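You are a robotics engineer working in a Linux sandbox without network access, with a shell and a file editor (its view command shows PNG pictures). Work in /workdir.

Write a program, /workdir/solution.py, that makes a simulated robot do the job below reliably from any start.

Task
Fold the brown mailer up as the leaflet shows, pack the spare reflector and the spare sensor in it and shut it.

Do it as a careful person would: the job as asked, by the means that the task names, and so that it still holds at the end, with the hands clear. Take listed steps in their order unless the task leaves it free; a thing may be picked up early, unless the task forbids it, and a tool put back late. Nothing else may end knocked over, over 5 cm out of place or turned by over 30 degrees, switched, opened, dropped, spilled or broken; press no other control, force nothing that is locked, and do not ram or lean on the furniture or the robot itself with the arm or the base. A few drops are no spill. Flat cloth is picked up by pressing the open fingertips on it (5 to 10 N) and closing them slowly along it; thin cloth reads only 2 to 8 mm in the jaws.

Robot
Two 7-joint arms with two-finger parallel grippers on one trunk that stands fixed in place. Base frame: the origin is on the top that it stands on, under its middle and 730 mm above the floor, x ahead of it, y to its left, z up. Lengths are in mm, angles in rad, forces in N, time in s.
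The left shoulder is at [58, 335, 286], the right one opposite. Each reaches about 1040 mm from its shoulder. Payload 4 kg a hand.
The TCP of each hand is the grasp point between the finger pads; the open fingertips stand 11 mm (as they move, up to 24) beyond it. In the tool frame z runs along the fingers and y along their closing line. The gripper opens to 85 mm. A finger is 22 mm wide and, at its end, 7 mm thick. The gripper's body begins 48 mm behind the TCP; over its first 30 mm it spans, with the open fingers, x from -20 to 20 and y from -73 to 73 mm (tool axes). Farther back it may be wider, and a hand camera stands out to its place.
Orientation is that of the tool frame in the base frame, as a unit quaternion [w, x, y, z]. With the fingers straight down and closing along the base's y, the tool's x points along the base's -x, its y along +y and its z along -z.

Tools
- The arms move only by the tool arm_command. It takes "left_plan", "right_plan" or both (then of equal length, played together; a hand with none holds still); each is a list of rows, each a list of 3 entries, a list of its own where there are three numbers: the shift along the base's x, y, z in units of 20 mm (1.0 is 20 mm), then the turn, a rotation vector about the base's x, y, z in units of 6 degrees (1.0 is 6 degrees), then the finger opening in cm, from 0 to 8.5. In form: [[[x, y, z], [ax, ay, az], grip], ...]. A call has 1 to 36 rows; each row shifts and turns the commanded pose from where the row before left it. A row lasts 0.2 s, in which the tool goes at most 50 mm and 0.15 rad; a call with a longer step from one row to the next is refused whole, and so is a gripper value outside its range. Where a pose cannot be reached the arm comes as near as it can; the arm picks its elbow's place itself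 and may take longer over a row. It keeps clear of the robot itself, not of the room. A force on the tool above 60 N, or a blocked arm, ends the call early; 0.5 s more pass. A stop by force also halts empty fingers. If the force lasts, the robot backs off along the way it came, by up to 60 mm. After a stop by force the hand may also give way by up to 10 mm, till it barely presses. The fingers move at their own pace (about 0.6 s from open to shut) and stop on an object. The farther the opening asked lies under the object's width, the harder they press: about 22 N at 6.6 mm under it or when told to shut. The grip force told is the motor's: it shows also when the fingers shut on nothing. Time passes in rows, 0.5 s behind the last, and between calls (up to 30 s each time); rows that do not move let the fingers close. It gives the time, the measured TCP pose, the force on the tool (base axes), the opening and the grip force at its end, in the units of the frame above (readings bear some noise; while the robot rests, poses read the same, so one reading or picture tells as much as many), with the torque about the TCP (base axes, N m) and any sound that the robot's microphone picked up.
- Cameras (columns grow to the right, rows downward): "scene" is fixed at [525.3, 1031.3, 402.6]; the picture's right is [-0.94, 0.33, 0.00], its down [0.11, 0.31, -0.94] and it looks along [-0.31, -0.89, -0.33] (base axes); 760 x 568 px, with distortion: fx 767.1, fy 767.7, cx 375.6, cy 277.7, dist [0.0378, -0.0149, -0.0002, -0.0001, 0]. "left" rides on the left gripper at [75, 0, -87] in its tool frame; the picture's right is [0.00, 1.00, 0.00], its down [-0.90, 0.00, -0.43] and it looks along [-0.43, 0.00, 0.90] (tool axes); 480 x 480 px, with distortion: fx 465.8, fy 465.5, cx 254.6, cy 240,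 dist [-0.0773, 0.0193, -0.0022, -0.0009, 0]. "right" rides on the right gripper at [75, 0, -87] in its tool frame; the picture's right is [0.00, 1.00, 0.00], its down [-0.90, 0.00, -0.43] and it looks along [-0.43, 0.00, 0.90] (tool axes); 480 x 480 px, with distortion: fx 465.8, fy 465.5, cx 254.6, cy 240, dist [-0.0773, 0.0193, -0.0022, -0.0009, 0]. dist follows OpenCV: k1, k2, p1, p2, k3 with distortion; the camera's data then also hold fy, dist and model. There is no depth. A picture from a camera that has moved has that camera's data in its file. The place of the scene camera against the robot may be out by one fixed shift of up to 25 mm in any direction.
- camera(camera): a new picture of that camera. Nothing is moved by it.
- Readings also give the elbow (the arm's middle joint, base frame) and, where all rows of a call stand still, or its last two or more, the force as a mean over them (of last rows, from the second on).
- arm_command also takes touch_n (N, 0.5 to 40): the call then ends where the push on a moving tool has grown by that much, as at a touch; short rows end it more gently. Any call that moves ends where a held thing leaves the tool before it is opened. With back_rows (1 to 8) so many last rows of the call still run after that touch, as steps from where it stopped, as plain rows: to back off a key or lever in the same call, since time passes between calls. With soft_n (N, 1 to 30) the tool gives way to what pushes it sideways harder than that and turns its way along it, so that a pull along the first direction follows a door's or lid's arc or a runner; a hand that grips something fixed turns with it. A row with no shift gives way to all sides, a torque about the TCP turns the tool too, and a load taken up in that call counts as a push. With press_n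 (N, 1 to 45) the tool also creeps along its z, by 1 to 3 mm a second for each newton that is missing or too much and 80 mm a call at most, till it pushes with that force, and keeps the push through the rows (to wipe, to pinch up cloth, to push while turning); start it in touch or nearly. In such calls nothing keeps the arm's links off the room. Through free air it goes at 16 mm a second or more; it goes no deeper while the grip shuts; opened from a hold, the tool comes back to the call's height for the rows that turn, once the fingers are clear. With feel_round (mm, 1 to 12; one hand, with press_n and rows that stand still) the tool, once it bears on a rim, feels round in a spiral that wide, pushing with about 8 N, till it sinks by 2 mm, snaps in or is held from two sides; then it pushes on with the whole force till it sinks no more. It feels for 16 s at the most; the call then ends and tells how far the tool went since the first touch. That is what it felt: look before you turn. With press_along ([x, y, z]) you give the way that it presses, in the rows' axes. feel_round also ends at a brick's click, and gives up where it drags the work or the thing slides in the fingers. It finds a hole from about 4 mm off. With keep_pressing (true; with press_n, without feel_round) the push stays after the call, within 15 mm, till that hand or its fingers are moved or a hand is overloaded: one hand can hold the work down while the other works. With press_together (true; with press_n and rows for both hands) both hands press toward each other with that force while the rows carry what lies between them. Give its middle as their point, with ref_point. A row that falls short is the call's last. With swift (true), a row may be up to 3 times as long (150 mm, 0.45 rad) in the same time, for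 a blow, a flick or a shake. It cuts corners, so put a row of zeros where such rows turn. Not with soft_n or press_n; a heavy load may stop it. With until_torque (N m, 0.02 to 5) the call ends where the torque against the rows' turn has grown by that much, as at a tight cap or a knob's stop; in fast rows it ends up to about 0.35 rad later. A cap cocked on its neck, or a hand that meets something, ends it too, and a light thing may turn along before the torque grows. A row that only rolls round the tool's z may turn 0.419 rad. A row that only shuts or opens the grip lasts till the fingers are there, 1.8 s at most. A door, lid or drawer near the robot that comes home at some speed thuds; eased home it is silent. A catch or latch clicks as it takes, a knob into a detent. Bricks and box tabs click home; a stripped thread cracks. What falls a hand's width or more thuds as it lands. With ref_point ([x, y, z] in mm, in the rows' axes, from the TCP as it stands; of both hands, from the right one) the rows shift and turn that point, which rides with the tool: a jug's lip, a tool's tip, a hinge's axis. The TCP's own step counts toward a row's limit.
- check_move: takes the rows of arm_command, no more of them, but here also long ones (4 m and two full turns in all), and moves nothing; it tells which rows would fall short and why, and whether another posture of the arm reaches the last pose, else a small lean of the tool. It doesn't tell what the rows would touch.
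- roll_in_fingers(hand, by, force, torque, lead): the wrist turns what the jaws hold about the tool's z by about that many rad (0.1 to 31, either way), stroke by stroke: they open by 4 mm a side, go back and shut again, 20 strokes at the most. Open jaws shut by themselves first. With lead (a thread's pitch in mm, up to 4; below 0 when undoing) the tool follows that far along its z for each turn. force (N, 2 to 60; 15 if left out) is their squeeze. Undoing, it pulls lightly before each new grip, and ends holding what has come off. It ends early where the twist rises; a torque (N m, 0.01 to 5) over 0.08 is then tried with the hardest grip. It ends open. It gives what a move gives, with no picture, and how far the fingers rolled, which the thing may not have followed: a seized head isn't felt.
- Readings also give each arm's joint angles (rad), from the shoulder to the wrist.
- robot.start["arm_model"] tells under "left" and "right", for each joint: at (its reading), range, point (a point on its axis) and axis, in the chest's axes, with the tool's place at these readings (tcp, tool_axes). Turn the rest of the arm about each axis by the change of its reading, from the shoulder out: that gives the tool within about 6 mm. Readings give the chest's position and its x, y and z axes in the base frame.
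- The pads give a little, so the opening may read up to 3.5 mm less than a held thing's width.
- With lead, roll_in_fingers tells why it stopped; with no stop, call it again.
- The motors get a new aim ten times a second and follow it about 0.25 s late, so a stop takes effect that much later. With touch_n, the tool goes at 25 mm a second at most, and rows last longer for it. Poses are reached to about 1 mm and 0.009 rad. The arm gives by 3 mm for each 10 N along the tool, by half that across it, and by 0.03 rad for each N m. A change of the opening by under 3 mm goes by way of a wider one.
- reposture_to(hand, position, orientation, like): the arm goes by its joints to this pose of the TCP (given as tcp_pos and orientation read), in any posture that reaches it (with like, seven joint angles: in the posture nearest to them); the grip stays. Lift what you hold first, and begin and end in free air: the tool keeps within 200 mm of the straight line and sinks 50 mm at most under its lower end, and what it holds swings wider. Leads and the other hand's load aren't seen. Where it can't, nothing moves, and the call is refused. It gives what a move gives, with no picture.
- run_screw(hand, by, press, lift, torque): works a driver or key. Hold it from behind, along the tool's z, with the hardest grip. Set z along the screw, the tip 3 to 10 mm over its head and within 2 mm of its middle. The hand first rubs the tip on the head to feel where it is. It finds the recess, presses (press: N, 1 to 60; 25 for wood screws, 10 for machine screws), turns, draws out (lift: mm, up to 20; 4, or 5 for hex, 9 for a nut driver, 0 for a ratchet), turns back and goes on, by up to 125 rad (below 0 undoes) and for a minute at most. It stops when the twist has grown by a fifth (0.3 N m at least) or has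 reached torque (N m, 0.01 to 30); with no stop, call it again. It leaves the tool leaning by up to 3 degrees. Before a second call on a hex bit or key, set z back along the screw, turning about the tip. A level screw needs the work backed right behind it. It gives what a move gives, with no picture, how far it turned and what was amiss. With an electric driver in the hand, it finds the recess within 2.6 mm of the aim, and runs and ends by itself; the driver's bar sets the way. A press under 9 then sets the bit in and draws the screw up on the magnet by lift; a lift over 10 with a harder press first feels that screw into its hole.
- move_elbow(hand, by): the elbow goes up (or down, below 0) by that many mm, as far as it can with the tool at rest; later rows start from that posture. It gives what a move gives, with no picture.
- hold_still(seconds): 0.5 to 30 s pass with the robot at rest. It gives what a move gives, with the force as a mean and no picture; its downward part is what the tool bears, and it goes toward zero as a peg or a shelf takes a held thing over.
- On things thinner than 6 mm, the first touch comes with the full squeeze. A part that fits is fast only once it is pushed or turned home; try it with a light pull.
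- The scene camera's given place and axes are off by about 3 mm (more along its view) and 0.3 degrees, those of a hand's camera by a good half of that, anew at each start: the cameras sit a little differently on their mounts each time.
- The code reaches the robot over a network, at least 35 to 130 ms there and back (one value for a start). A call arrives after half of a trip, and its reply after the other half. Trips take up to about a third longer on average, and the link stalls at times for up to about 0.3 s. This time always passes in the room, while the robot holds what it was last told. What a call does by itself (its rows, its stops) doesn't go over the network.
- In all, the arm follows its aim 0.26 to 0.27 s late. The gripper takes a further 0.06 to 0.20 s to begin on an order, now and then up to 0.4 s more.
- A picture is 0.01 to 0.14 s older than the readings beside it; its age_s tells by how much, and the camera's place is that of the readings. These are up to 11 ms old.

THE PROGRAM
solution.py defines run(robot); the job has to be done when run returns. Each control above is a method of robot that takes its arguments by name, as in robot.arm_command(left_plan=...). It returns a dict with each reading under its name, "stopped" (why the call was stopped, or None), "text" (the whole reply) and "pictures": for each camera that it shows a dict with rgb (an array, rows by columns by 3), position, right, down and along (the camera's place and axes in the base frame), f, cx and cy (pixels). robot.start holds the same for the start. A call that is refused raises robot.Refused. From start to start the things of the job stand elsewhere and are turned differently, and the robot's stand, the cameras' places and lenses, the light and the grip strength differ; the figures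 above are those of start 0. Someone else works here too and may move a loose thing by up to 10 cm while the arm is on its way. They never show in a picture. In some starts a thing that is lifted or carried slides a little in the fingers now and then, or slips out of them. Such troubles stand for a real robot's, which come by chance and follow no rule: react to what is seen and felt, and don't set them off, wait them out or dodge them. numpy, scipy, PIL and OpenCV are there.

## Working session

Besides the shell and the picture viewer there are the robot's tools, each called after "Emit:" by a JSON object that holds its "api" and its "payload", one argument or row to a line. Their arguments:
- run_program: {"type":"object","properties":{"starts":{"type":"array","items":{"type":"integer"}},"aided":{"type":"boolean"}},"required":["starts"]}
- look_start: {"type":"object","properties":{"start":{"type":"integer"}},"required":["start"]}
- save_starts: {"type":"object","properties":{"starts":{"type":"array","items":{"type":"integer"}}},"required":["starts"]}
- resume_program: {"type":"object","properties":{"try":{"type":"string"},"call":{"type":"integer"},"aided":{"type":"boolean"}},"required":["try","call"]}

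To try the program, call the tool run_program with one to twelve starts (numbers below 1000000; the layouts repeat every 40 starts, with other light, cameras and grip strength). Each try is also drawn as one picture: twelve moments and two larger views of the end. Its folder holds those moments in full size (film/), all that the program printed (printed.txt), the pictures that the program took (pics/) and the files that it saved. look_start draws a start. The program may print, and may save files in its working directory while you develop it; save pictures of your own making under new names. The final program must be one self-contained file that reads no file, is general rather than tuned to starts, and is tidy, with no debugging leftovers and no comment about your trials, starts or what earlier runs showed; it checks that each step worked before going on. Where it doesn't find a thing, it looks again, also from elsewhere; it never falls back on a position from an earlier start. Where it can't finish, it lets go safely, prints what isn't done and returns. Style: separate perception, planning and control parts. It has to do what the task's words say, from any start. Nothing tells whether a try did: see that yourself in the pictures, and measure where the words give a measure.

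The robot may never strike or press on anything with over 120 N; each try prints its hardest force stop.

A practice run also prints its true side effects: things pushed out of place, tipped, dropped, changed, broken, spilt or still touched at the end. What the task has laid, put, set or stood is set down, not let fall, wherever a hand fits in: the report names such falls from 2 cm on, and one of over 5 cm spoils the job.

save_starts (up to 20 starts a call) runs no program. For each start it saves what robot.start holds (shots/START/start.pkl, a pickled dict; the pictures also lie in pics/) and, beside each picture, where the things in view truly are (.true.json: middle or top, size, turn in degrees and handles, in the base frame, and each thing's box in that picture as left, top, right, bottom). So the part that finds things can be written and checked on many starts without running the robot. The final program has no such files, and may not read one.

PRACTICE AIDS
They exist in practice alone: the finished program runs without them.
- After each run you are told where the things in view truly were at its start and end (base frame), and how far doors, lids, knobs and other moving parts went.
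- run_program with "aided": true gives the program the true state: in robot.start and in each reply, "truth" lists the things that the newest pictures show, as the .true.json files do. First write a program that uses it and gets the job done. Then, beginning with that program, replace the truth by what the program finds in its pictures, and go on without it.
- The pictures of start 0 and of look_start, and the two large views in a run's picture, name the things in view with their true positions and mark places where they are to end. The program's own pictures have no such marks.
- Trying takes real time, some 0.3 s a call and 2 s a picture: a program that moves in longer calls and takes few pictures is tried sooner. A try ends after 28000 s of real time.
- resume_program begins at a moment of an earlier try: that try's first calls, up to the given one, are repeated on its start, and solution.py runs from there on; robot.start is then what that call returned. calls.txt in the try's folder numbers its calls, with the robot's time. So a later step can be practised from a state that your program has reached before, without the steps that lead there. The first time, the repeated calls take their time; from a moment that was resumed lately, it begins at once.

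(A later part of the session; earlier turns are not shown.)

Emit:
{"api": "run_program", "payload": {
  "starts": [14,0,1,17,23,38],
  "aided": true
}}

```text
start 14: the program ran to its end; ended at 574 s after 232 calls; force stops 0; side effects: none; picture: runs/041_start14/film.png
truly, at the start (base frame, mm): brown mailer middle [279.0, 33.0, 2.0], turned 102.0 degrees; spare reflector middle [207.0, 354.0, 9.0], turned 82.0 degrees; brown mailer inside top [275.0, 32.0, 3.0], turned 102.0 degrees; spare sensor middle [159.0, -261.0, 11.0], turned 146.0 degrees; brown mailer left front ear middle [401.0, -79.0, 2.0], turned to -0.0 degrees (shut 90.0, open 0.0); brown mailer right front ear middle [346.0, 185.0, 2.0], turned to -0.0 degrees (shut 90.0, open 0.0); brown mailer left wall top middle [315.0, -138.0, 2.0], turned to 0.0 degrees (shut 90.0, open 0.0); brown mailer left outer wall middle [307.0, -104.0, 2.0], turned to 0.0 degrees (shut 90.0, open 0.0); brown mailer left inner wall middle [321.0, -172.0, 2.0], turned to 0.0 degrees (shut 90.0, open 0.0); brown mailer front wall middle [375.0, 53.0, 2.0], turned to 0.0 degrees (shut 90.0, open 0.0); brown mailer right outer wall middle [251.0, 170.0, 2.0], turned to 0.0 degrees (shut 90.0, open 0.0); brown mailer right wall top middle [244.0, 204.0, 2.0], turned to 0.0 degrees (shut 90.0, open 0.0); brown mailer right inner wall middle [237.0, 238.0, 2.0], turned to 0.0 degrees (shut 90.0, open 0.0); brown mailer left back ear middle [212.0, -118.0, 2.0], turned to 0.0 degrees (shut 90.0, open 0.0); brown mailer right back ear middle [157.0, 146.0, 2.0], turned to 0.0 degrees (shut 90.0, open 0.0); brown mailer back wall middle [183.0, 13.0, 2.0], turned to -0.0 degrees (shut 90.0, open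 0.0)
truly, at the end (base frame, mm): brown mailer middle [255.0, 4.0, 2.0], turned 90.0 degrees; brown mailer right wall top middle [255.0, 109.0, 65.0], turned to 81.4 degrees (shut 90.0, open 0.0); brown mailer left wall top middle [255.0, -101.0, 65.0], turned to 80.3 degrees (shut 90.0, open 0.0); brown mailer right front ear middle [293.0, 109.0, 34.0], turned to 89.6 degrees (shut 90.0, open 0.0); brown mailer left front ear middle [293.0, -101.0, 34.0], turned to 89.6 degrees (shut 90.0, open 0.0); brown mailer right lid wing middle [251.0, 101.0, 39.0], turned to 89.0 degrees (shut 90.0, open 0.0); brown mailer left lid wing middle [251.0, -94.0, 39.0], turned to 89.0 degrees (shut 90.0, open 0.0); brown mailer right outer wall middle [255.0, 112.0, 33.0], turned to 89.6 degrees (shut 90.0, open 0.0); brown mailer right inner wall middle [255.0, 105.0, 35.0], turned to 97.9 degrees (shut 90.0, open 0.0); brown mailer left outer wall middle [255.0, -105.0, 33.0], turned to 89.6 degrees (shut 90.0, open 0.0); brown mailer left inner wall middle [255.0, -98.0, 35.0], turned to 99.0 degrees (shut 90.0, open 0.0); brown mailer front wall middle [323.0, 4.0, 33.0], turned to 86.4 degrees (shut 90.0, open 0.0); brown mailer lid middle [251.0, 4.0, 62.0], turned to 94.3 degrees (shut 90.0, open 0.0); brown mailer tuck flap middle [317.0, 4.0, 32.0], turned to 84.8 degrees (shut 90.0, open 0.0); brown mailer back wall middle [187.0, 4.0, 33.0], turned to 87.7 degrees (shut 90.0, open 0.0)
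truly, parts that move: brown mailer left front ear turns from 90 (shut) to 0 (open) degrees: -0 at the start, -78.9 to 170.9 on the way, 89.6 at the end; brown mailer right front ear turns from 90 (shut) to 0 (open) degrees: -0 at the start, -78.9 to 170.3 on the way, 89.6 at the end; brown mailer left wall top turns from 90 (shut) to 0 (open) degrees: 0 at the start, -0.1 to 85.7 on the way, 80.3 at the end; brown mailer left outer wall turns from 90 (shut) to 0 (open) degrees: 0 at the start, -0.1 to 90.4 on the way, 89.6 at the end; brown mailer left inner wall turns from 90 (shut) to 0 (open) degrees: 0 at the start, 0 to 110.7 on the way, 99 at the end; brown mailer front wall turns from 90 (shut) to 0 (open) degrees: 0 at the start, 0 to 161.9 on the way, 86.4 at the end; brown mailer right outer wall turns from 90 (shut) to 0 (open) degrees: 0 at the start, -0.1 to 90.5 on the way, 89.6 at the end; brown mailer right wall top turns from 90 (shut) to 0 (open) degrees: 0 at the start, -0.2 to 93.2 on the way, 81.4 at the end
fold front wall: the front wall did not rise
Done: the mailer is folded, packed and shut.

start 0: the program ran to its end; ended at 69 s after 66 calls; force stops 0; side effects: none; picture: runs/041_start0/film.png
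truly, at the start (base frame, mm): brown mailer middle [258.0, 75.0, 2.0], turned 58.0 degrees; spare reflector middle [244.0, 467.0, 9.0], turned -116.0 degrees; brown mailer inside top [254.0, 77.0, 3.0], turned 58.0 degrees; spare sensor middle [95.0, -134.0, 11.0], turned -32.0 degrees; brown mailer front wall middle [340.0, 22.0, 2.0], turned to 0.0 degrees (shut 90.0, open 0.0); brown mailer right front ear middle [412.0, 137.0, 2.0], turned to -0.0 degrees (shut 90.0, open 0.0); brown mailer right outer wall middle [333.0, 193.0, 2.0], turned to 0.0 degrees (shut 90.0, open 0.0); brown mailer left front ear middle [267.0, -91.0, 2.0], turned to -0.0 degrees (shut 90.0, open 0.0); brown mailer right wall top middle [352.0, 222.0, 2.0], turned to 0.0 degrees (shut 90.0, open 0.0); brown mailer left outer wall middle [183.0, -43.0, 2.0], turned to 0.0 degrees (shut 90.0, open 0.0); brown mailer right inner wall middle [370.0, 251.0, 2.0], turned to 0.0 degrees (shut 90.0, open 0.0); brown mailer back wall middle [175.0, 128.0, 2.0], turned to -0.0 degrees (shut 90.0, open 0.0); brown mailer left wall top middle [164.0, -73.0, 2.0], turned to 0.0 degrees (shut 90.0, open 0.0); brown mailer right back ear middle [249.0, 240.0, 2.0], turned to 0.0 degrees (shut 90.0, open 0.0); brown mailer left inner wall middle [145.0, -102.0, 2.0], turned to 0.0 degrees (shut 90.0, open 0.0); brown mailer left back ear middle [104.0, 13.0, 2.0], turned to 0.0 degrees (shut 90.0, open 0.0)
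truly, at the end (base frame, mm): brown mailer middle [260.0, 79.0, 2.0], turned 58.0 degrees; spare reflector middle [244.0, 467.0, 9.0], turned -116.0 degrees; brown mailer inside top [257.0, 81.0, 3.0], turned 58.0 degrees; spare sensor middle [259.0, -299.0, 11.0], turned 159.0 degrees; brown mailer left front ear middle [270.0, -87.0, 2.0], turned to -0.0 degrees (shut 90.0, open 0.0); brown mailer left inner wall middle [148.0, -98.0, 2.0], turned to 0.0 degrees (shut 90.0, open 0.0); brown mailer left wall top middle [167.0, -69.0, 2.0], turned to 0.0 degrees (shut 90.0, open 0.0); brown mailer left outer wall middle [185.0, -40.0, 2.0], turned to 0.0 degrees (shut 90.0, open 0.0); brown mailer front wall middle [343.0, 27.0, 2.0], turned to 0.0 degrees (shut 90.0, open 0.0); lid middle [280.0, -660.0, 22.0], turned -90.0 degrees; brown mailer left back ear middle [106.0, 16.0, 2.0], turned to 0.0 degrees (shut 90.0, open 0.0)
truly, parts that move: brown mailer front wall turns from 90 (shut) to 0 (open) degrees: 0 at the start, 0 to 0 on the way, 0 at the end; brown mailer right front ear turns from 90 (shut) to 0 (open) degrees: -0 at the start, -0 to -0 on the way, -0 at the end; brown mailer right outer wall turns from 90 (shut) to 0 (open) degrees: 0 at the start, 0 to 0 on the way, 0 at the end; brown mailer left front ear turns from 90 (shut) to 0 (open) degrees: -0 at the start, -0 to -0 on the way, -0 at the end; brown mailer right wall top turns from 90 (shut) to 0 (open) degrees: 0 at the start, 0 to 0 on the way, 0 at the end; brown mailer left outer wall turns from 90 (shut) to 0 (open) degrees: 0 at the start, 0 to 0 on the way, 0 at the end; brown mailer right inner wall turns from 90 (shut) to 0 (open) degrees: 0 at the start, 0 to 0 on the way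, 0 at the end; brown mailer back wall turns from 90 (shut) to 0 (open) degrees: -0 at the start, -0 to -0 on the way, 0 at the end
clear away: the left hand could not reach its place
fold front wall: the left hand could not reach its place
fold front wall: the hands cannot get at the front wall
fold front wall: the hands cannot get at the front wall
Not done: the front wall, and all that comes after it (the hands cannot get at the front wall).

start 1: the program ran to its end; ended at 7 s after 6 calls; force stops 0; side effects: none; picture: runs/041_start1/film.png
truly, at the start (base frame, mm): brown mailer middle [258.0, -129.0, 2.0], turned 106.0 degrees; spare reflector middle [48.0, 200.0, 9.0], turned -154.0 degrees; brown mailer inside top [254.0, -130.0, 3.0], turned 106.0 degrees; spare sensor middle [272.0, -446.0, 11.0], turned -43.0 degrees; brown mailer front wall middle [352.0, -103.0, 2.0], turned to 0.0 degrees (shut 90.0, open 0.0); brown mailer right front ear middle [315.0, 27.0, 2.0], turned to -0.0 degrees (shut 90.0, open 0.0); brown mailer left front ear middle [388.0, -233.0, 2.0], turned to -0.0 degrees (shut 90.0, open 0.0); brown mailer left inner wall middle [314.0, -330.0, 2.0], turned to 0.0 degrees (shut 90.0, open 0.0); brown mailer left wall top middle [305.0, -297.0, 2.0], turned to 0.0 degrees (shut 90.0, open 0.0); dustpan middle [420.0, -950.0, 399.0], turned -90.0 degrees; brown mailer left outer wall middle [296.0, -264.0, 2.0], turned to 0.0 degrees (shut 90.0, open 0.0); lid middle [280.0, -860.0, 22.0], turned -90.0 degrees; brown mailer right outer wall middle [220.0, 6.0, 2.0], turned to 0.0 degrees (shut 90.0, open 0.0)
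truly, at the end (base frame, mm): brown mailer middle [258.0, -129.0, 2.0], turned 106.0 degrees; spare reflector middle [48.0, 200.0, 9.0], turned -154.0 degrees; brown mailer inside top [254.0, -130.0, 3.0], turned 106.0 degrees; spare sensor middle [272.0, -446.0, 11.0], turned -43.0 degrees; brown mailer front wall middle [352.0, -103.0, 2.0], turned to 0.0 degrees (shut 90.0, open 0.0)
truly, parts that move: brown mailer front wall turns from 90 (shut) to 0 (open) degrees: 0 at the start, 0 to 0 on the way, 0 at the end; brown mailer right front ear turns from 90 (shut) to 0 (open) degrees: -0 at the start, -0 to -0 on the way, -0 at the end; brown mailer left front ear turns from 90 (shut) to 0 (open) degrees: -0 at the start, -0 to -0 on the way, -0 at the end; brown mailer left inner wall turns from 90 (shut) to 0 (open) degrees: 0 at the start, 0 to 0 on the way, 0 at the end; brown mailer left wall top turns from 90 (shut) to 0 (open) degrees: 0 at the start, 0 to 0 on the way, 0 at the end; brown mailer left outer wall turns from 90 (shut) to 0 (open) degrees: 0 at the start, 0 to 0 on the way, 0 at the end; brown mailer right outer wall turns from 90 (shut) to 0 (open) degrees: 0 at the start, 0 to 0 on the way, 0 at the end
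survey: the left hand could not reach its place
survey: the left hand could not reach its place
survey: the left hand could not reach its place
Not done: finding the mailer and the spare parts, and all that comes after it (the left hand could not reach its place).

start 17: the program ran to its end; ended at 396 s after 161 calls; force stops 0; side effects: none; picture: runs/041_start17/film.png
truly, at the start (base frame, mm): brown mailer middle [240.0, 227.0, 2.0], turned 111.0 degrees; spare reflector middle [316.0, 578.0, 9.0], turned 54.0 degrees; brown mailer inside top [236.0, 226.0, 3.0], turned 111.0 degrees; spare sensor middle [75.0, -145.0, 11.0], turned 36.0 degrees; brown mailer left inner wall middle [316.0, 32.0, 2.0], turned to 0.0 degrees (shut 90.0, open 0.0); brown mailer left wall top middle [303.0, 64.0, 2.0], turned to 0.0 degrees (shut 90.0, open 0.0); brown mailer left outer wall middle [291.0, 96.0, 2.0], turned to 0.0 degrees (shut 90.0, open 0.0); brown mailer left front ear middle [379.0, 136.0, 2.0], turned to -0.0 degrees (shut 90.0, open 0.0); brown mailer left back ear middle [199.0, 66.0, 2.0], turned to 0.0 degrees (shut 90.0, open 0.0); rusty roller middle [185.0, 984.0, 28.0], turned 90.0 degrees; brown mailer front wall middle [331.0, 262.0, 2.0], turned to 0.0 degrees (shut 90.0, open 0.0); roller cradle middle [185.0, 1020.0, 10.0], turned 90.0 degrees; brown mailer left lid wing middle [101.0, 44.0, 2.0], turned to 0.0 degrees (shut 90.0, open 0.0); brown mailer back wall middle [149.0, 191.0, 2.0], turned to -0.0 degrees (shut 90.0, open 0.0); brown mailer lid middle [59.0, 157.0, 2.0], turned to -0.0 degrees (shut 90.0, open 0.0)
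truly, at the end (base frame, mm): brown mailer middle [263.0, -2.0, 2.0], turned 90.0 degrees; spare reflector middle [316.0, 578.0, 9.0], turned 54.0 degrees; brown mailer inside top [259.0, -2.0, 3.0], turned 90.0 degrees; spare sensor middle [271.0, -318.0, 11.0], turned 0.0 degrees; brown mailer left lid wing middle [183.0, -122.0, 130.0], turned to 0.1 degrees (shut 90.0, open 0.0); brown mailer right lid wing middle [184.0, 119.0, 130.0], turned to 0.1 degrees (shut 90.0, open 0.0); brown mailer tuck flap middle [174.0, -2.0, 221.0], turned to -0.0 degrees (shut 90.0, open 0.0); brown mailer lid middle [183.0, -2.0, 129.0], turned to -0.1 degrees (shut 90.0, open 0.0); brown mailer right wall top middle [263.0, 103.0, 65.0], turned to 79.8 degrees (shut 90.0, open 0.0); brown mailer left front ear middle [302.0, -112.0, 33.0], turned to 81.2 degrees (shut 90.0, open 0.0); brown mailer left back ear middle [223.0, -108.0, 35.0], turned to 88.1 degrees (shut 90.0, open 0.0); brown mailer right inner wall middle [263.0, 99.0, 35.0], turned to 99.4 degrees (shut 90.0, open 0.0); brown mailer right outer wall middle [263.0, 106.0, 33.0], turned to 89.6 degrees (shut 90.0, open 0.0); brown mailer right front ear middle [302.0, 103.0, 33.0], turned to 89.6 degrees (shut 90.0, open 0.0); brown mailer right back ear middle [224.0, 103.0, 35.0], turned to 89.5 degrees (shut 90.0, open 0.0); brown mailer front wall middle [331.0, -2.0, 33.0], turned to 86.7 degrees (shut 90.0, open 0.0)
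truly, parts that move: brown mailer left inner wall turns from 90 (shut) to 0 (open) degrees: 0 at the start, 0 to 64.8 on the way, 29.1 at the end; brown mailer left wall top turns from 90 (shut) to 0 (open) degrees: 0 at the start, 0 to 11.7 on the way, 0.9 at the end; brown mailer left outer wall turns from 90 (shut) to 0 (open) degrees: 0 at the start, -0.1 to 0.7 on the way, 0.2 at the end; brown mailer left front ear turns from 90 (shut) to 0 (open) degrees: -0 at the start, -78.8 to 167.6 on the way, 81.2 at the end; brown mailer left back ear turns from 90 (shut) to 0 (open) degrees: 0 at the start, 0 to 172 on the way, 88.1 at the end; brown mailer front wall turns from 90 (shut) to 0 (open) degrees: 0 at the start, 0 to 161.8 on the way, 86.7 at the end; brown mailer left lid wing turns from 90 (shut) to 0 (open) degrees: 0 at the start, 0 to 0.1 on the way, 0.1 at the end; brown mailer back wall turns from 90 (shut) to 0 (open) degrees: -0 at the start, -0 to 90.3 on the way, 84.1 at the end
fold front wall: the front wall did not rise
close second side: a hand was stopped on its way: stopped in row 3 (right hand): the arm was blocked (upper arm on something outside); the commanded pose is now the measured one
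close second side: a hand was stopped on its way: stopped in row 2 (right hand): the arm was blocked (upper arm on something outside); the commanded pose is now the measured one
close second side: a hand was stopped on its way: stopped in row 2 (right hand): the arm was blocked; the commanded pose is now the measured one
Not done: the second side wall, and all that comes after it (a hand was stopped on its way: stopped in row 2 (right hand): the arm was blocked; the commanded pose is now the measured one).

start 23: the program ran to its end; ended at 69 s after 36 calls; force stops 0; side effects: none; picture: runs/041_start23/film.png
truly, at the start (base frame, mm): brown mailer middle [198.0, 89.0, 2.0], turned 58.0 degrees; spare reflector middle [164.0, 402.0, 9.0], turned 45.0 degrees; brown mailer inside top [195.0, 91.0, 3.0], turned 58.0 degrees; spare sensor middle [44.0, -241.0, 11.0], turned 2.0 degrees; brown mailer front wall middle [281.0, 37.0, 2.0], turned to 0.0 degrees (shut 90.0, open 0.0); brown mailer right front ear middle [352.0, 152.0, 2.0], turned to -0.0 degrees (shut 90.0, open 0.0); brown mailer right outer wall middle [273.0, 207.0, 2.0], turned to 0.0 degrees (shut 90.0, open 0.0); brown mailer right inner wall middle [309.0, 266.0, 2.0], turned to 0.0 degrees (shut 90.0, open 0.0); brown mailer right wall top middle [291.0, 237.0, 2.0], turned to 0.0 degrees (shut 90.0, open 0.0); brown mailer left front ear middle [209.0, -77.0, 2.0], turned to -0.0 degrees (shut 90.0, open 0.0); brown mailer left outer wall middle [124.0, -30.0, 2.0], turned to 0.0 degrees (shut 90.0, open 0.0); brown mailer right back ear middle [188.0, 254.0, 2.0], turned to 0.0 degrees (shut 90.0, open 0.0); brown mailer back wall middle [115.0, 141.0, 2.0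], turned to -0.0 degrees (shut 90.0, open 0.0); brown mailer left wall top middle [106.0, -60.0, 2.0], turned to 0.0 degrees (shut 90.0, open 0.0); brown mailer left inner wall middle [87.0, -89.0, 2.0], turned to 0.0 degrees (shut 90.0, open 0.0)
truly, at the end (base frame, mm): brown mailer middle [198.0, 89.0, 2.0], turned 58.0 degrees; spare reflector middle [164.0, 402.0, 9.0], turned 45.0 degrees; brown mailer inside top [195.0, 91.0, 3.0], turned 58.0 degrees; spare sensor middle [44.0, -241.0, 11.0], turned 2.0 degrees; brown mailer right inner wall middle [309.0, 266.0, 2.0], turned to 0.0 degrees (shut 90.0, open 0.0); brown mailer right wall top middle [291.0, 237.0, 2.0], turned to 0.0 degrees (shut 90.0, open 0.0); brown mailer right outer wall middle [273.0, 207.0, 2.0], turned to 0.0 degrees (shut 90.0, open 0.0); brown mailer right front ear middle [352.0, 152.0, 2.0], turned to -0.0 degrees (shut 90.0, open 0.0); brown mailer right back ear middle [188.0, 254.0, 2.0], turned to 0.0 degrees (shut 90.0, open 0.0); brown mailer left front ear middle [209.0, -77.0, 2.0], turned to -0.0 degrees (shut 90.0, open 0.0); brown mailer right lid wing middle [96.0, 295.0, 2.0], turned to 0.0 degrees (shut 90.0, open 0.0); brown mailer front wall middle [281.0, 37.0, 2.0], turned to 0.0 degrees (shut 90.0, open 0.0); brown mailer left wall top middle [106.0, -60.0, 2.0], turned to 0.0 degrees (shut 90.0, open 0.0); brown mailer left inner wall middle [87.0, -89.0, 2.0], turned to 0.0 degrees (shut 90.0, open 0.0); brown mailer left outer wall middle [124.0, -30.0, 2.0], turned to 0.0 degrees (shut 90.0, open 0.0); brown mailer back wall middle [115.0, 141.0, 2.0], turned to -0.0 degrees (shut 90.0, open 0.0)
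truly, parts that move: brown mailer front wall turns from 90 (shut) to 0 (open) degrees: 0 at the start, 0 to 0 on the way, 0 at the end; brown mailer right front ear turns from 90 (shut) to 0 (open) degrees: -0 at the start, -0 to -0 on the way, -0 at the end; brown mailer right outer wall turns from 90 (shut) to 0 (open) degrees: 0 at the start, 0 to 0 on the way, 0 at the end; brown mailer right inner wall turns from 90 (shut) to 0 (open) degrees: 0 at the start, 0 to 0 on the way, 0 at the end; brown mailer right wall top turns from 90 (shut) to 0 (open) degrees: 0 at the start, 0 to 0 on the way, 0 at the end; brown mailer left front ear turns from 90 (shut) to 0 (open) degrees: -0 at the start, -0 to -0 on the way, -0 at the end; brown mailer left outer wall turns from 90 (shut) to 0 (open) degrees: 0 at the start, 0 to 0 on the way, 0 at the end; brown mailer right back ear turns from 90 (shut) to 0 (open) degrees: 0 at the start, 0 to 0 on the way, 0 at the end
clear away: no hand can take the sensor
clear away: no hand can take the sensor
clear away: no hand can take the sensor
Not done: making room, and all that comes after it (no hand can take the sensor).

start 38: the program ran to its end; ended at 552 s after 220 calls; force stops 2, the hardest at 60 N; side effects: none; picture: runs/041_start38/film.png
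truly, at the start (base frame, mm): brown mailer middle [156.0, -20.0, 2.0], turned 76.0 degrees; spare reflector middle [180.0, 308.0, 9.0], turned 159.0 degrees; brown mailer inside top [153.0, -19.0, 3.0], turned 76.0 degrees; spare sensor middle [262.0, -374.0, 11.0], turned 111.0 degrees; brown mailer right front ear middle [283.0, 87.0, 2.0], turned to -0.0 degrees (shut 90.0, open 0.0); brown mailer right inner wall middle [208.0, 183.0, 2.0], turned to 0.0 degrees (shut 90.0, open 0.0); brown mailer right wall top middle [199.0, 149.0, 2.0], turned to 0.0 degrees (shut 90.0, open 0.0); brown mailer right outer wall middle [191.0, 116.0, 2.0], turned to 0.0 degrees (shut 90.0, open 0.0); brown mailer front wall middle [251.0, -44.0, 2.0], turned to 0.0 degrees (shut 90.0, open 0.0); brown mailer left front ear middle [217.0, -175.0, 2.0], turned to -0.0 degrees (shut 90.0, open 0.0); brown mailer right back ear middle [96.0, 134.0, 2.0], turned to 0.0 degrees (shut 90.0, open 0.0)
truly, at the end (base frame, mm): brown mailer middle [274.0, -1.0, 2.0], turned 90.0 degrees; brown mailer left wall top middle [274.0, -107.0, 65.0], turned to 80.3 degrees (shut 90.0, open 0.0); brown mailer right wall top middle [274.0, 104.0, 65.0], turned to 84.8 degrees (shut 90.0, open 0.0); brown mailer left lid wing middle [276.0, -99.0, 67.0], turned to 88.4 degrees (shut 90.0, open 0.0); brown mailer right lid wing middle [276.0, 96.0, 67.0], turned to 88.4 degrees (shut 90.0, open 0.0); brown mailer left back ear middle [236.0, -107.0, 33.0], turned to 89.6 degrees (shut 90.0, open 0.0); brown mailer right outer wall middle [274.0, 107.0, 33.0], turned to 89.5 degrees (shut 90.0, open 0.0); brown mailer left outer wall middle [274.0, -110.0, 33.0], turned to 89.6 degrees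 (shut 90.0, open 0.0); brown mailer left inner wall middle [274.0, -103.0, 35.0], turned to 98.9 degrees (shut 90.0, open 0.0); brown mailer right inner wall middle [274.0, 100.0, 34.0], turned to 94.5 degrees (shut 90.0, open 0.0); brown mailer lid middle [265.0, -1.0, 89.0], turned to 70.6 degrees (shut 90.0, open 0.0); brown mailer right front ear middle [313.0, 104.0, 34.0], turned to 89.5 degrees (shut 90.0, open 0.0); brown mailer tuck flap middle [353.0, -1.0, 120.0], turned to 8.1 degrees (shut 90.0, open 0.0); brown mailer back wall middle [206.0, -1.0, 33.0], turned to 87.4 degrees (shut 90.0, open 0.0); brown mailer front wall middle [343.0, -1.0, 33.0], turned to 85.3 degrees (shut 90.0, open 0.0)
truly, parts that move: brown mailer right front ear turns from 90 (shut) to 0 (open) degrees: -0 at the start, -78.8 to 168.6 on the way, 89.5 at the end; brown mailer right inner wall turns from 90 (shut) to 0 (open) degrees: 0 at the start, 0 to 109.7 on the way, 94.5 at the end; brown mailer right wall top turns from 90 (shut) to 0 (open) degrees: 0 at the start, 0 to 93.9 on the way, 84.8 at the end; brown mailer right outer wall turns from 90 (shut) to 0 (open) degrees: 0 at the start, -0.1 to 90.5 on the way, 89.5 at the end; brown mailer front wall turns from 90 (shut) to 0 (open) degrees: 0 at the start, 0 to 162 on the way, 85.3 at the end; brown mailer left front ear turns from 90 (shut) to 0 (open) degrees: -0 at the start, -78.8 to 170.4 on the way, 89.6 at the end; brown mailer right back ear turns from 90 (shut) to 0 (open) degrees: 0 at the start, 0 to 172 on the way, 89.6 at the end; brown mailer left wall top turns from 90 (shut) to 0 (open) degrees: 0 at the start, 0 to 87.2 on the way, 80.3 at the end
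crease side: a hand was stopped on its way: stopped in row 19 (left hand): the force on the tool passed its limit at 60 N (the readings are from after the stop); the commanded pose is now the measured one
crease side: a hand was stopped on its way: stopped in row 7 (left hand): the force on the tool passed its limit at 60 N (the readings are from after the stop); the commanded pose is now the measured one
shut lid: the lid does not stay shut
shut lid: the left hand missed the wing
shut lid: the left hand missed the wing
Not done: shutting the lid, and all that comes after it (the left hand missed the wing).
```

```bash
cd /workdir && ls && wc -l src/*.py
```

```text
L.sh
dev
keep
log.txt
mk.py
mk.sh
pics
runs
shots
solution.py
src
start0
step1.pkl
step10.pkl
step11.pkl
step2.pkl
step3.pkl
step4.pkl
step5.pkl
step6.pkl
step7.pkl
step8.pkl
step9.pkl
tab.py
  123 src/a_head.py
   82 src/a_model.py
   83 src/b_items.py
  277 src/b_see.py
  115 src/c_control.py
  238 src/c_plan.py
   59 src/dbg.py
  614 src/e_job.py
 1591 total
```

```bash
cd /workdir && cat src/a_head.py src/a_model.py src/dbg.py
```

```text
"""Fold the flat brown mailer, pack the reflector and the sensor in it and shut it.

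Parts: geometry (hand and mailer models), perception, control, planning, and the job's steps.
Lengths are in mm and angles in degrees. The mailer's own frame has u along its front wall,
v from the front wall toward the lid and z up; side +1 is the side of +u.
"""
from itertools import islice, product

import cv2
import numpy as np
from scipy.spatial.transform import Rotation

# ------------------------------------------------------------------------------------------
# Geometry
# ------------------------------------------------------------------------------------------

X, Y, UP = np.eye(3)
HANDS = ("left", "right")
HAND = {1: "left", -1: "right"}
SIDE = {"left": 1, "right": -1}
SHOULDER = {"left": np.array([60., 330., 286.]), "right": np.array([60., -330., 286.])}
WRIST_BACK = 309.5
NEAREST, FARTHEST = 264, 715
OPEN = 85


def vec(*values):
    return np.array(values, float)


def unit(a):
    return a / np.linalg.norm(a)


def sin(angle):
    return np.sin(np.radians(angle))


def cos(angle):
    return np.cos(np.radians(angle))


def wrap(angle):
    return (angle + 180) % 360 - 180


def bearing(a):
    return np.degrees(np.arctan2(a[1], a[0]))


def heading(angle):
    return vec(cos(angle), sin(angle), 0)


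def turn(axis, angle=1.0):
    """The rotation by |axis| * angle degrees about axis."""
    return cv2.Rodrigues(np.radians(angle) * np.asarray(axis, float))[0]


def turn_vector(rotation):
    return np.degrees(Rotation.from_matrix(rotation).as_rotvec())


def tool_frame(z, x):
    z = unit(z)
    x = unit(x - z * (x @ z))
    return np.column_stack([x, np.cross(z, x), z])


def tool(azimuth, forward=0.0, left=0.0):
    """Fingers down, the camera's side toward azimuth, the wrist leaning toward +x and +y."""
    return turn(vec(-left, forward, 0)) @ tool_frame(-UP, heading(azimuth))


def tool_angles(rotation):
    """The azimuth and the lean (a turn vector) of a tool frame."""
    axis = np.cross(-UP, rotation[:, 2])
    size = np.linalg.norm(axis)
    lean = axis * np.degrees(np.arctan2(size, -rotation[2, 2])) / max(size, 1e-9)
    return bearing(turn(-lean) @ rotation[:, 0]), lean


def wrist_from_shoulder(hand, position, rotation):
    return position - WRIST_BACK * rotation[:, 2] - SHOULDER[hand]


def tip_length(opening):
    """How far the fingertips stand beyond the TCP."""
    return np.sqrt(57.5 ** 2 - (opening / 2 - 5.5) ** 2) - 33


def tip_corners(opening, fingers=(1, -1)):
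    """Corners of the fingertips in tool axes, from the point midway between the tips."""
    profile = ((10.5, 0.5, 0), (10.5, 6.5, 0), (11, 0, -1), (11, 7, -1), (8, 13, -6.5))
    return np.array([(k * x, f * (opening / 2 + y), z) for f in fingers for k in (1, -1) for x, y, z in profile])


def tips_at(point, rotation, opening):
    """The waypoint that has the point midway between the fingertips."""
    return point - rotation[:, 2] * tip_length(opening), rotation, opening


def tips_against(point, direction, rotation, opening=0):
    """The waypoint at which the fingertips, coming along direction, just touch the plane through point."""
    lead = (tip_corners(opening) @ rotation.T @ direction).max()
    return tips_at(point - lead * direction, rotation, opening)


def tips_on(point, rotation, opening=0):
    return tips_against(point, -UP, rotation, opening)


def with_grip(waypoint, opening):
    return waypoint[0], waypoint[1], opening


def shifted(waypoint, shift):
    return waypoint[0] + shift, waypoint[1], waypoint[2]


def drawn_back(waypoint, distance):
    return shifted(waypoint, -distance * waypoint[1][:, 2])


def mirrored(half):
    return half + [(-u, v) for u, v in half[::-1]]


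def blank_panels():
    """For each panel: its parent, a point and the axis of its crease, and its outline on the flat blank."""
    panels = {
        "base": (None, (0, 0), (1, 0), mirrored([(108, -66.5), (108, 66.5)])),
        "front": ("base", (0, -66.5), (-1, 0), mirrored([(105.5, -129.5), (105.5, -66.5)])),
        "back": ("base", (0, 66.5), (1, 0), mirrored([(105.5, 66.5), (105.5, 129.5)])),
        "lid": ("back", (0, 129.5), (1, 0), mirrored([(97.5, 129.5), (97.5, 259.5)])),
        "tuck": ("lid", (0, 259.5), (1, 0), mirrored([(92.5, 259.5), (92.5, 298), (87, 310), (75, 315.5)])),
    }
    ear = [(104.5, 69.5), (163, 69.5), (167, 73.5), (167, 111.5), (142, 125), (104.5, 127.5)]
    wing = [(96.5, 131), (104, 132.5), (116, 138.5), (126, 148.5), (138, 165.5), (151, 186), (151, 233), (96.5, 252.5)]
    for side in (1, -1):
        for name, parent, crease, outline in (
                ("back ear", "back", 104.5, ear),
                ("front ear", "front", 104.5, [(u, -v) for u, v in ear[::-1]]),
                ("outer", "base", 108, [(108, -66.5), (114, -68), (171, -68), (171, 68), (114, 68), (108, 66.5)]),
                ("top", ("outer", side), 171, [(171, -64), (178, -64), (178, 64), (171, 64)]),
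                ("inner", ("top", side), 178, [(178, -64), (239, -61), (239, 61), (178, 64)]),
                ("wing", "lid", 96.5, wing)):
            panels[name, side] = parent, (side * crease, 0), (0, -side), [(side * u, v) for u, v in outline][::side]
    return {name: (parent, vec(*point, CARD / 2), vec(*axis, 0), np.array([(u, v, CARD / 2) for u, v in outline]))
            for name, (parent, point, axis, outline) in panels.items()}


CARD = 3.0
PANELS = blank_panels()


class Mailer:
    """Where the mailer's base lies ("x", "y", "yaw"), and by how much each panel is folded."""

    def __init__(self, values):
        self.values = {**dict.fromkeys(list(PANELS)[1:], 0.0), **values}
        self.origin = vec(self["x"], self["y"], 0)
        self.frame = turn(UP, self["yaw"])
        self.u, self.v = self.frame[:, 0], self.frame[:, 1]

    def __getitem__(self, name):
        return self.values[name]

    def changed(self, values):
        return Mailer({**self.values, **values})

    def point(self, u, v, z):
        return self.origin + self.frame @ vec(u, v, z)

    def tool(self, azimuth, forward=0.0, left=0.0):
        """A tool frame as tool() gives it, with the front wall's side taken for +x."""
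        return turn(UP, self["yaw"] - 90) @ tool(azimuth, forward, left)

    def placements(self):
        """For each panel, the rotation and shift that take it from the flat blank to its place."""
        placed = {"base": (self.frame, self.origin)}
        for name, (parent, point, axis, _) in list(PANELS.items())[1:]:
            rotation, shift = placed[parent]
            fold = turn(axis, self[name])
            placed[name] = rotation @ fold, shift + rotation @ (point - fold @ point)
        return placed

    def outlines(self):
        return {name: PANELS[name][3] @ rotation.T + shift for name, (rotation, shift) in self.placements().items()}


class Item:
    """A spare part: a block of that size whose middle stands over centre, its length along yaw."""

    SIZES = {"reflector": (80, 51, 17), "sensor": (68, 41, 21)}

    def __init__(self, name, centre, yaw):
        self.name, self.centre, self.yaw = name, vec(centre[0], centre[1], 0), yaw
        self.length, self.width, self.height = self.SIZES[name]

    def outline(self, margin=0.0, height=0.0):
        along = heading(self.yaw) * (self.length / 2 + margin)
        across = heading(self.yaw + 90) * (self.width / 2 + margin)
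        return self.centre + height * UP + np.array([along + across, across - along, -along - across, along - across])


import sys, pickle, json, time
np.set_printoptions(precision=1, suppress=True, linewidth=200)
LOG=open('log.txt','w'); TRUTH={}; SEEN=[]; DBG_FIT=[]; NCALL=[-1]; NSHOT=[0]; CHEAT=False; RESUME=None; STOP=None
TN={'front':'front wall','back':'back wall','lid':'lid','tuck':'tuck flap'}; SHORT={'front':'F','back':'B','lid':'Lid','tuck':'T'}
for _s,_n in((1,'right'),(-1,'left')):
    for _a,_b,_c in(('front ear','front ear','fe'),('back ear','back ear','be'),('outer','outer wall','O'),('top','wall top','T'),('inner','inner wall','I'),('wing','lid wing','W')): TN[_a,_s]=_n+' '+_b; SHORT[_a,_s]=_n[0]+_c
def dbg(*a): print(*a,file=LOG,flush=True)
def dbg_caller():
    f=sys._getframe(1)
    while f.f_code.co_name in('move','follow','both','travel','picture','view','glance','look','dbg_move','dbg_note','dbg_seen','dbg_track','dbg_item','<dictcomp>','<listcomp>','<lambda>'): f=f.f_back
    return f"{f.f_code.co_name}:{f.f_lineno}"
def dbg_note(r,camera=None):
    NCALL[0]+=1
    SEEN[:]=[t['name'] for t in r.get('truth',[])]
    for t in r.get('truth',[]): TRUTH[t['name']]=t
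    if camera:
        NSHOT[0]+=1
        with open('shots.jsonl','a') as f: print(json.dumps(dict(camera=camera,at=dbg_caller(),truth=TRUTH,seen=SEEN,call=NCALL[0])),file=f)
def dbg_true():
    t=TRUTH['brown mailer']; v=dict(x=t['centre'][0],y=t['centre'][1],yaw=t['yaw'])
    v.update({k:TRUTH['brown mailer '+n]['now'] for k,n in TN.items() if 'brown mailer '+n in TRUTH}); return v
LAST={}
def dbg_state():
    if 'brown mailer' not in TRUTH: return ''
    t=TRUTH['brown mailer']; v=dbg_true(); o=''
    for k in v:
        if abs(v[k]-LAST.get(k,0))>1.5: o+=f" {SHORT.get(k,k)}={v[k]:.0f}"; LAST[k]=v[k]
    return o+(f" tilt{t['tilt']}" if t['tilt'] else '')
def dbg_move(s,filled):
    f=lambda v:','.join(f'{x:.0f}' for x in v); o=f"#{NCALL[0]} {dbg_caller()}"
    for h in filled:
        p,R=s.pose(h); j=s.reply[h+'_joint angles'][6]; e=p-filled[h][-1][0]; F=s.force(h)
        o+=f" {h[0]} {f(p)}"+(f" e{f(e)}" if abs(e).max()>2.5 else '')+(f" F{f(F)}" if abs(F).max()>2 else '')+f" g{s.opening(h):.0f}"+(f" j7={j}" if abs(j)>2.95 else '')
    dbg(o.replace('-0,','0,').replace('-0 ','0 '),'|'+dbg_state(),s.reply['stopped'] or '',*[l[:200] for l in s.reply['text'].split('\n') if 'reach' in l or 'heard' in l])
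def dbg_track(mailer,doubts,shift,n,eyes):
    with open('tracks.pkl','ab') as f: pickle.dump(dict(values=mailer.values,doubts=doubts,shift=shift,shots=list(range(NSHOT[0]-n,NSHOT[0])),mounts=eyes.mounts,gains=eyes.gains,at=dbg_caller()),f)
def dbg_seen(m,mis,doubts):
    o=f"SEEN#{NCALL[0]} {dbg_caller()} mis={mis:.3f} {m['x']:.1f},{m['y']:.1f},{m['yaw']:.1f} "+' '.join(f"{SHORT[k]}={m[k]:.0f}" for k in doubts or ())
    if 'brown mailer' in TRUTH:
        v=dbg_true(); bad={k:v[k] for k in v if abs(wrap(v[k]-m[k]))>(1.6 if k in WORK_PLACE else 6)}
        if bad: o+=' OFF '+' '.join(f"{SHORT.get(k,k)}:{m[k]:.0f}/{v[k]:.0f}" for k in bad)
        if CHEAT: m=m.changed({k:x for k,x in bad.items() if abs(wrap(x-m[k]))>(2.5 if k in WORK_PLACE else 8)})
    dbg(o); return m
def dbg_item(it,*scores):
    o=f"ITEM#{NCALL[0]} {dbg_caller()} {it.name} {it.centre[:2]} {it.yaw:.0f} {[round(float(x),2) for x in scores]}"
    t=TRUTH.get('spare '+it.name)
    if t: o+=f" err {it.centre[:2]-vec(*t['centre'][:2])+(6.5*heading(t['yaw'])[:2] if it.name=='sensor' else 0)} {wrap(2*(it.yaw-t['yaw']))/2:.0f} z{t['centre'][2]} t{t['tilt']}"
    dbg(o)
def dbg_step(job,i,what):
    if RESUME:
        S=pickle.loads(RESUME)
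        if i==0:
            job.mailer=Mailer(S['mailer']); job.items={n:Item(n,*x) for n,x in S['items'].items()}; job.bench=np.unpackbits(S['bench'],count=BENCH.points[...,0].size).reshape(BENCH.points.shape[:2])>0
            job.eyes.mounts,job.eyes.gains=S['eyes']; job.arms.aim,job.arms.grip=S['arms']; job.work=Mailer(S['work']); NCALL[0]=S['call']
        if i<S['step']: return True
    if STOP and i>=STOP: return True
    dbg(f"STEP {i} {what} call={NCALL[0]} clock={job.arms.reply.get('clock',0):.0f}")
    if job.mailer: pickle.dump(dict(step=i,call=NCALL[0],mailer=job.mailer.values,work=job.work.values,items={n:(t.centre,t.yaw) for n,t in job.items.items()},bench=np.packbits(job.bench),eyes=(job.eyes.mounts,job.eyes.gains),arms=(job.arms.aim,job.arms.grip)),open(f'step{i}.pkl','wb'))
```

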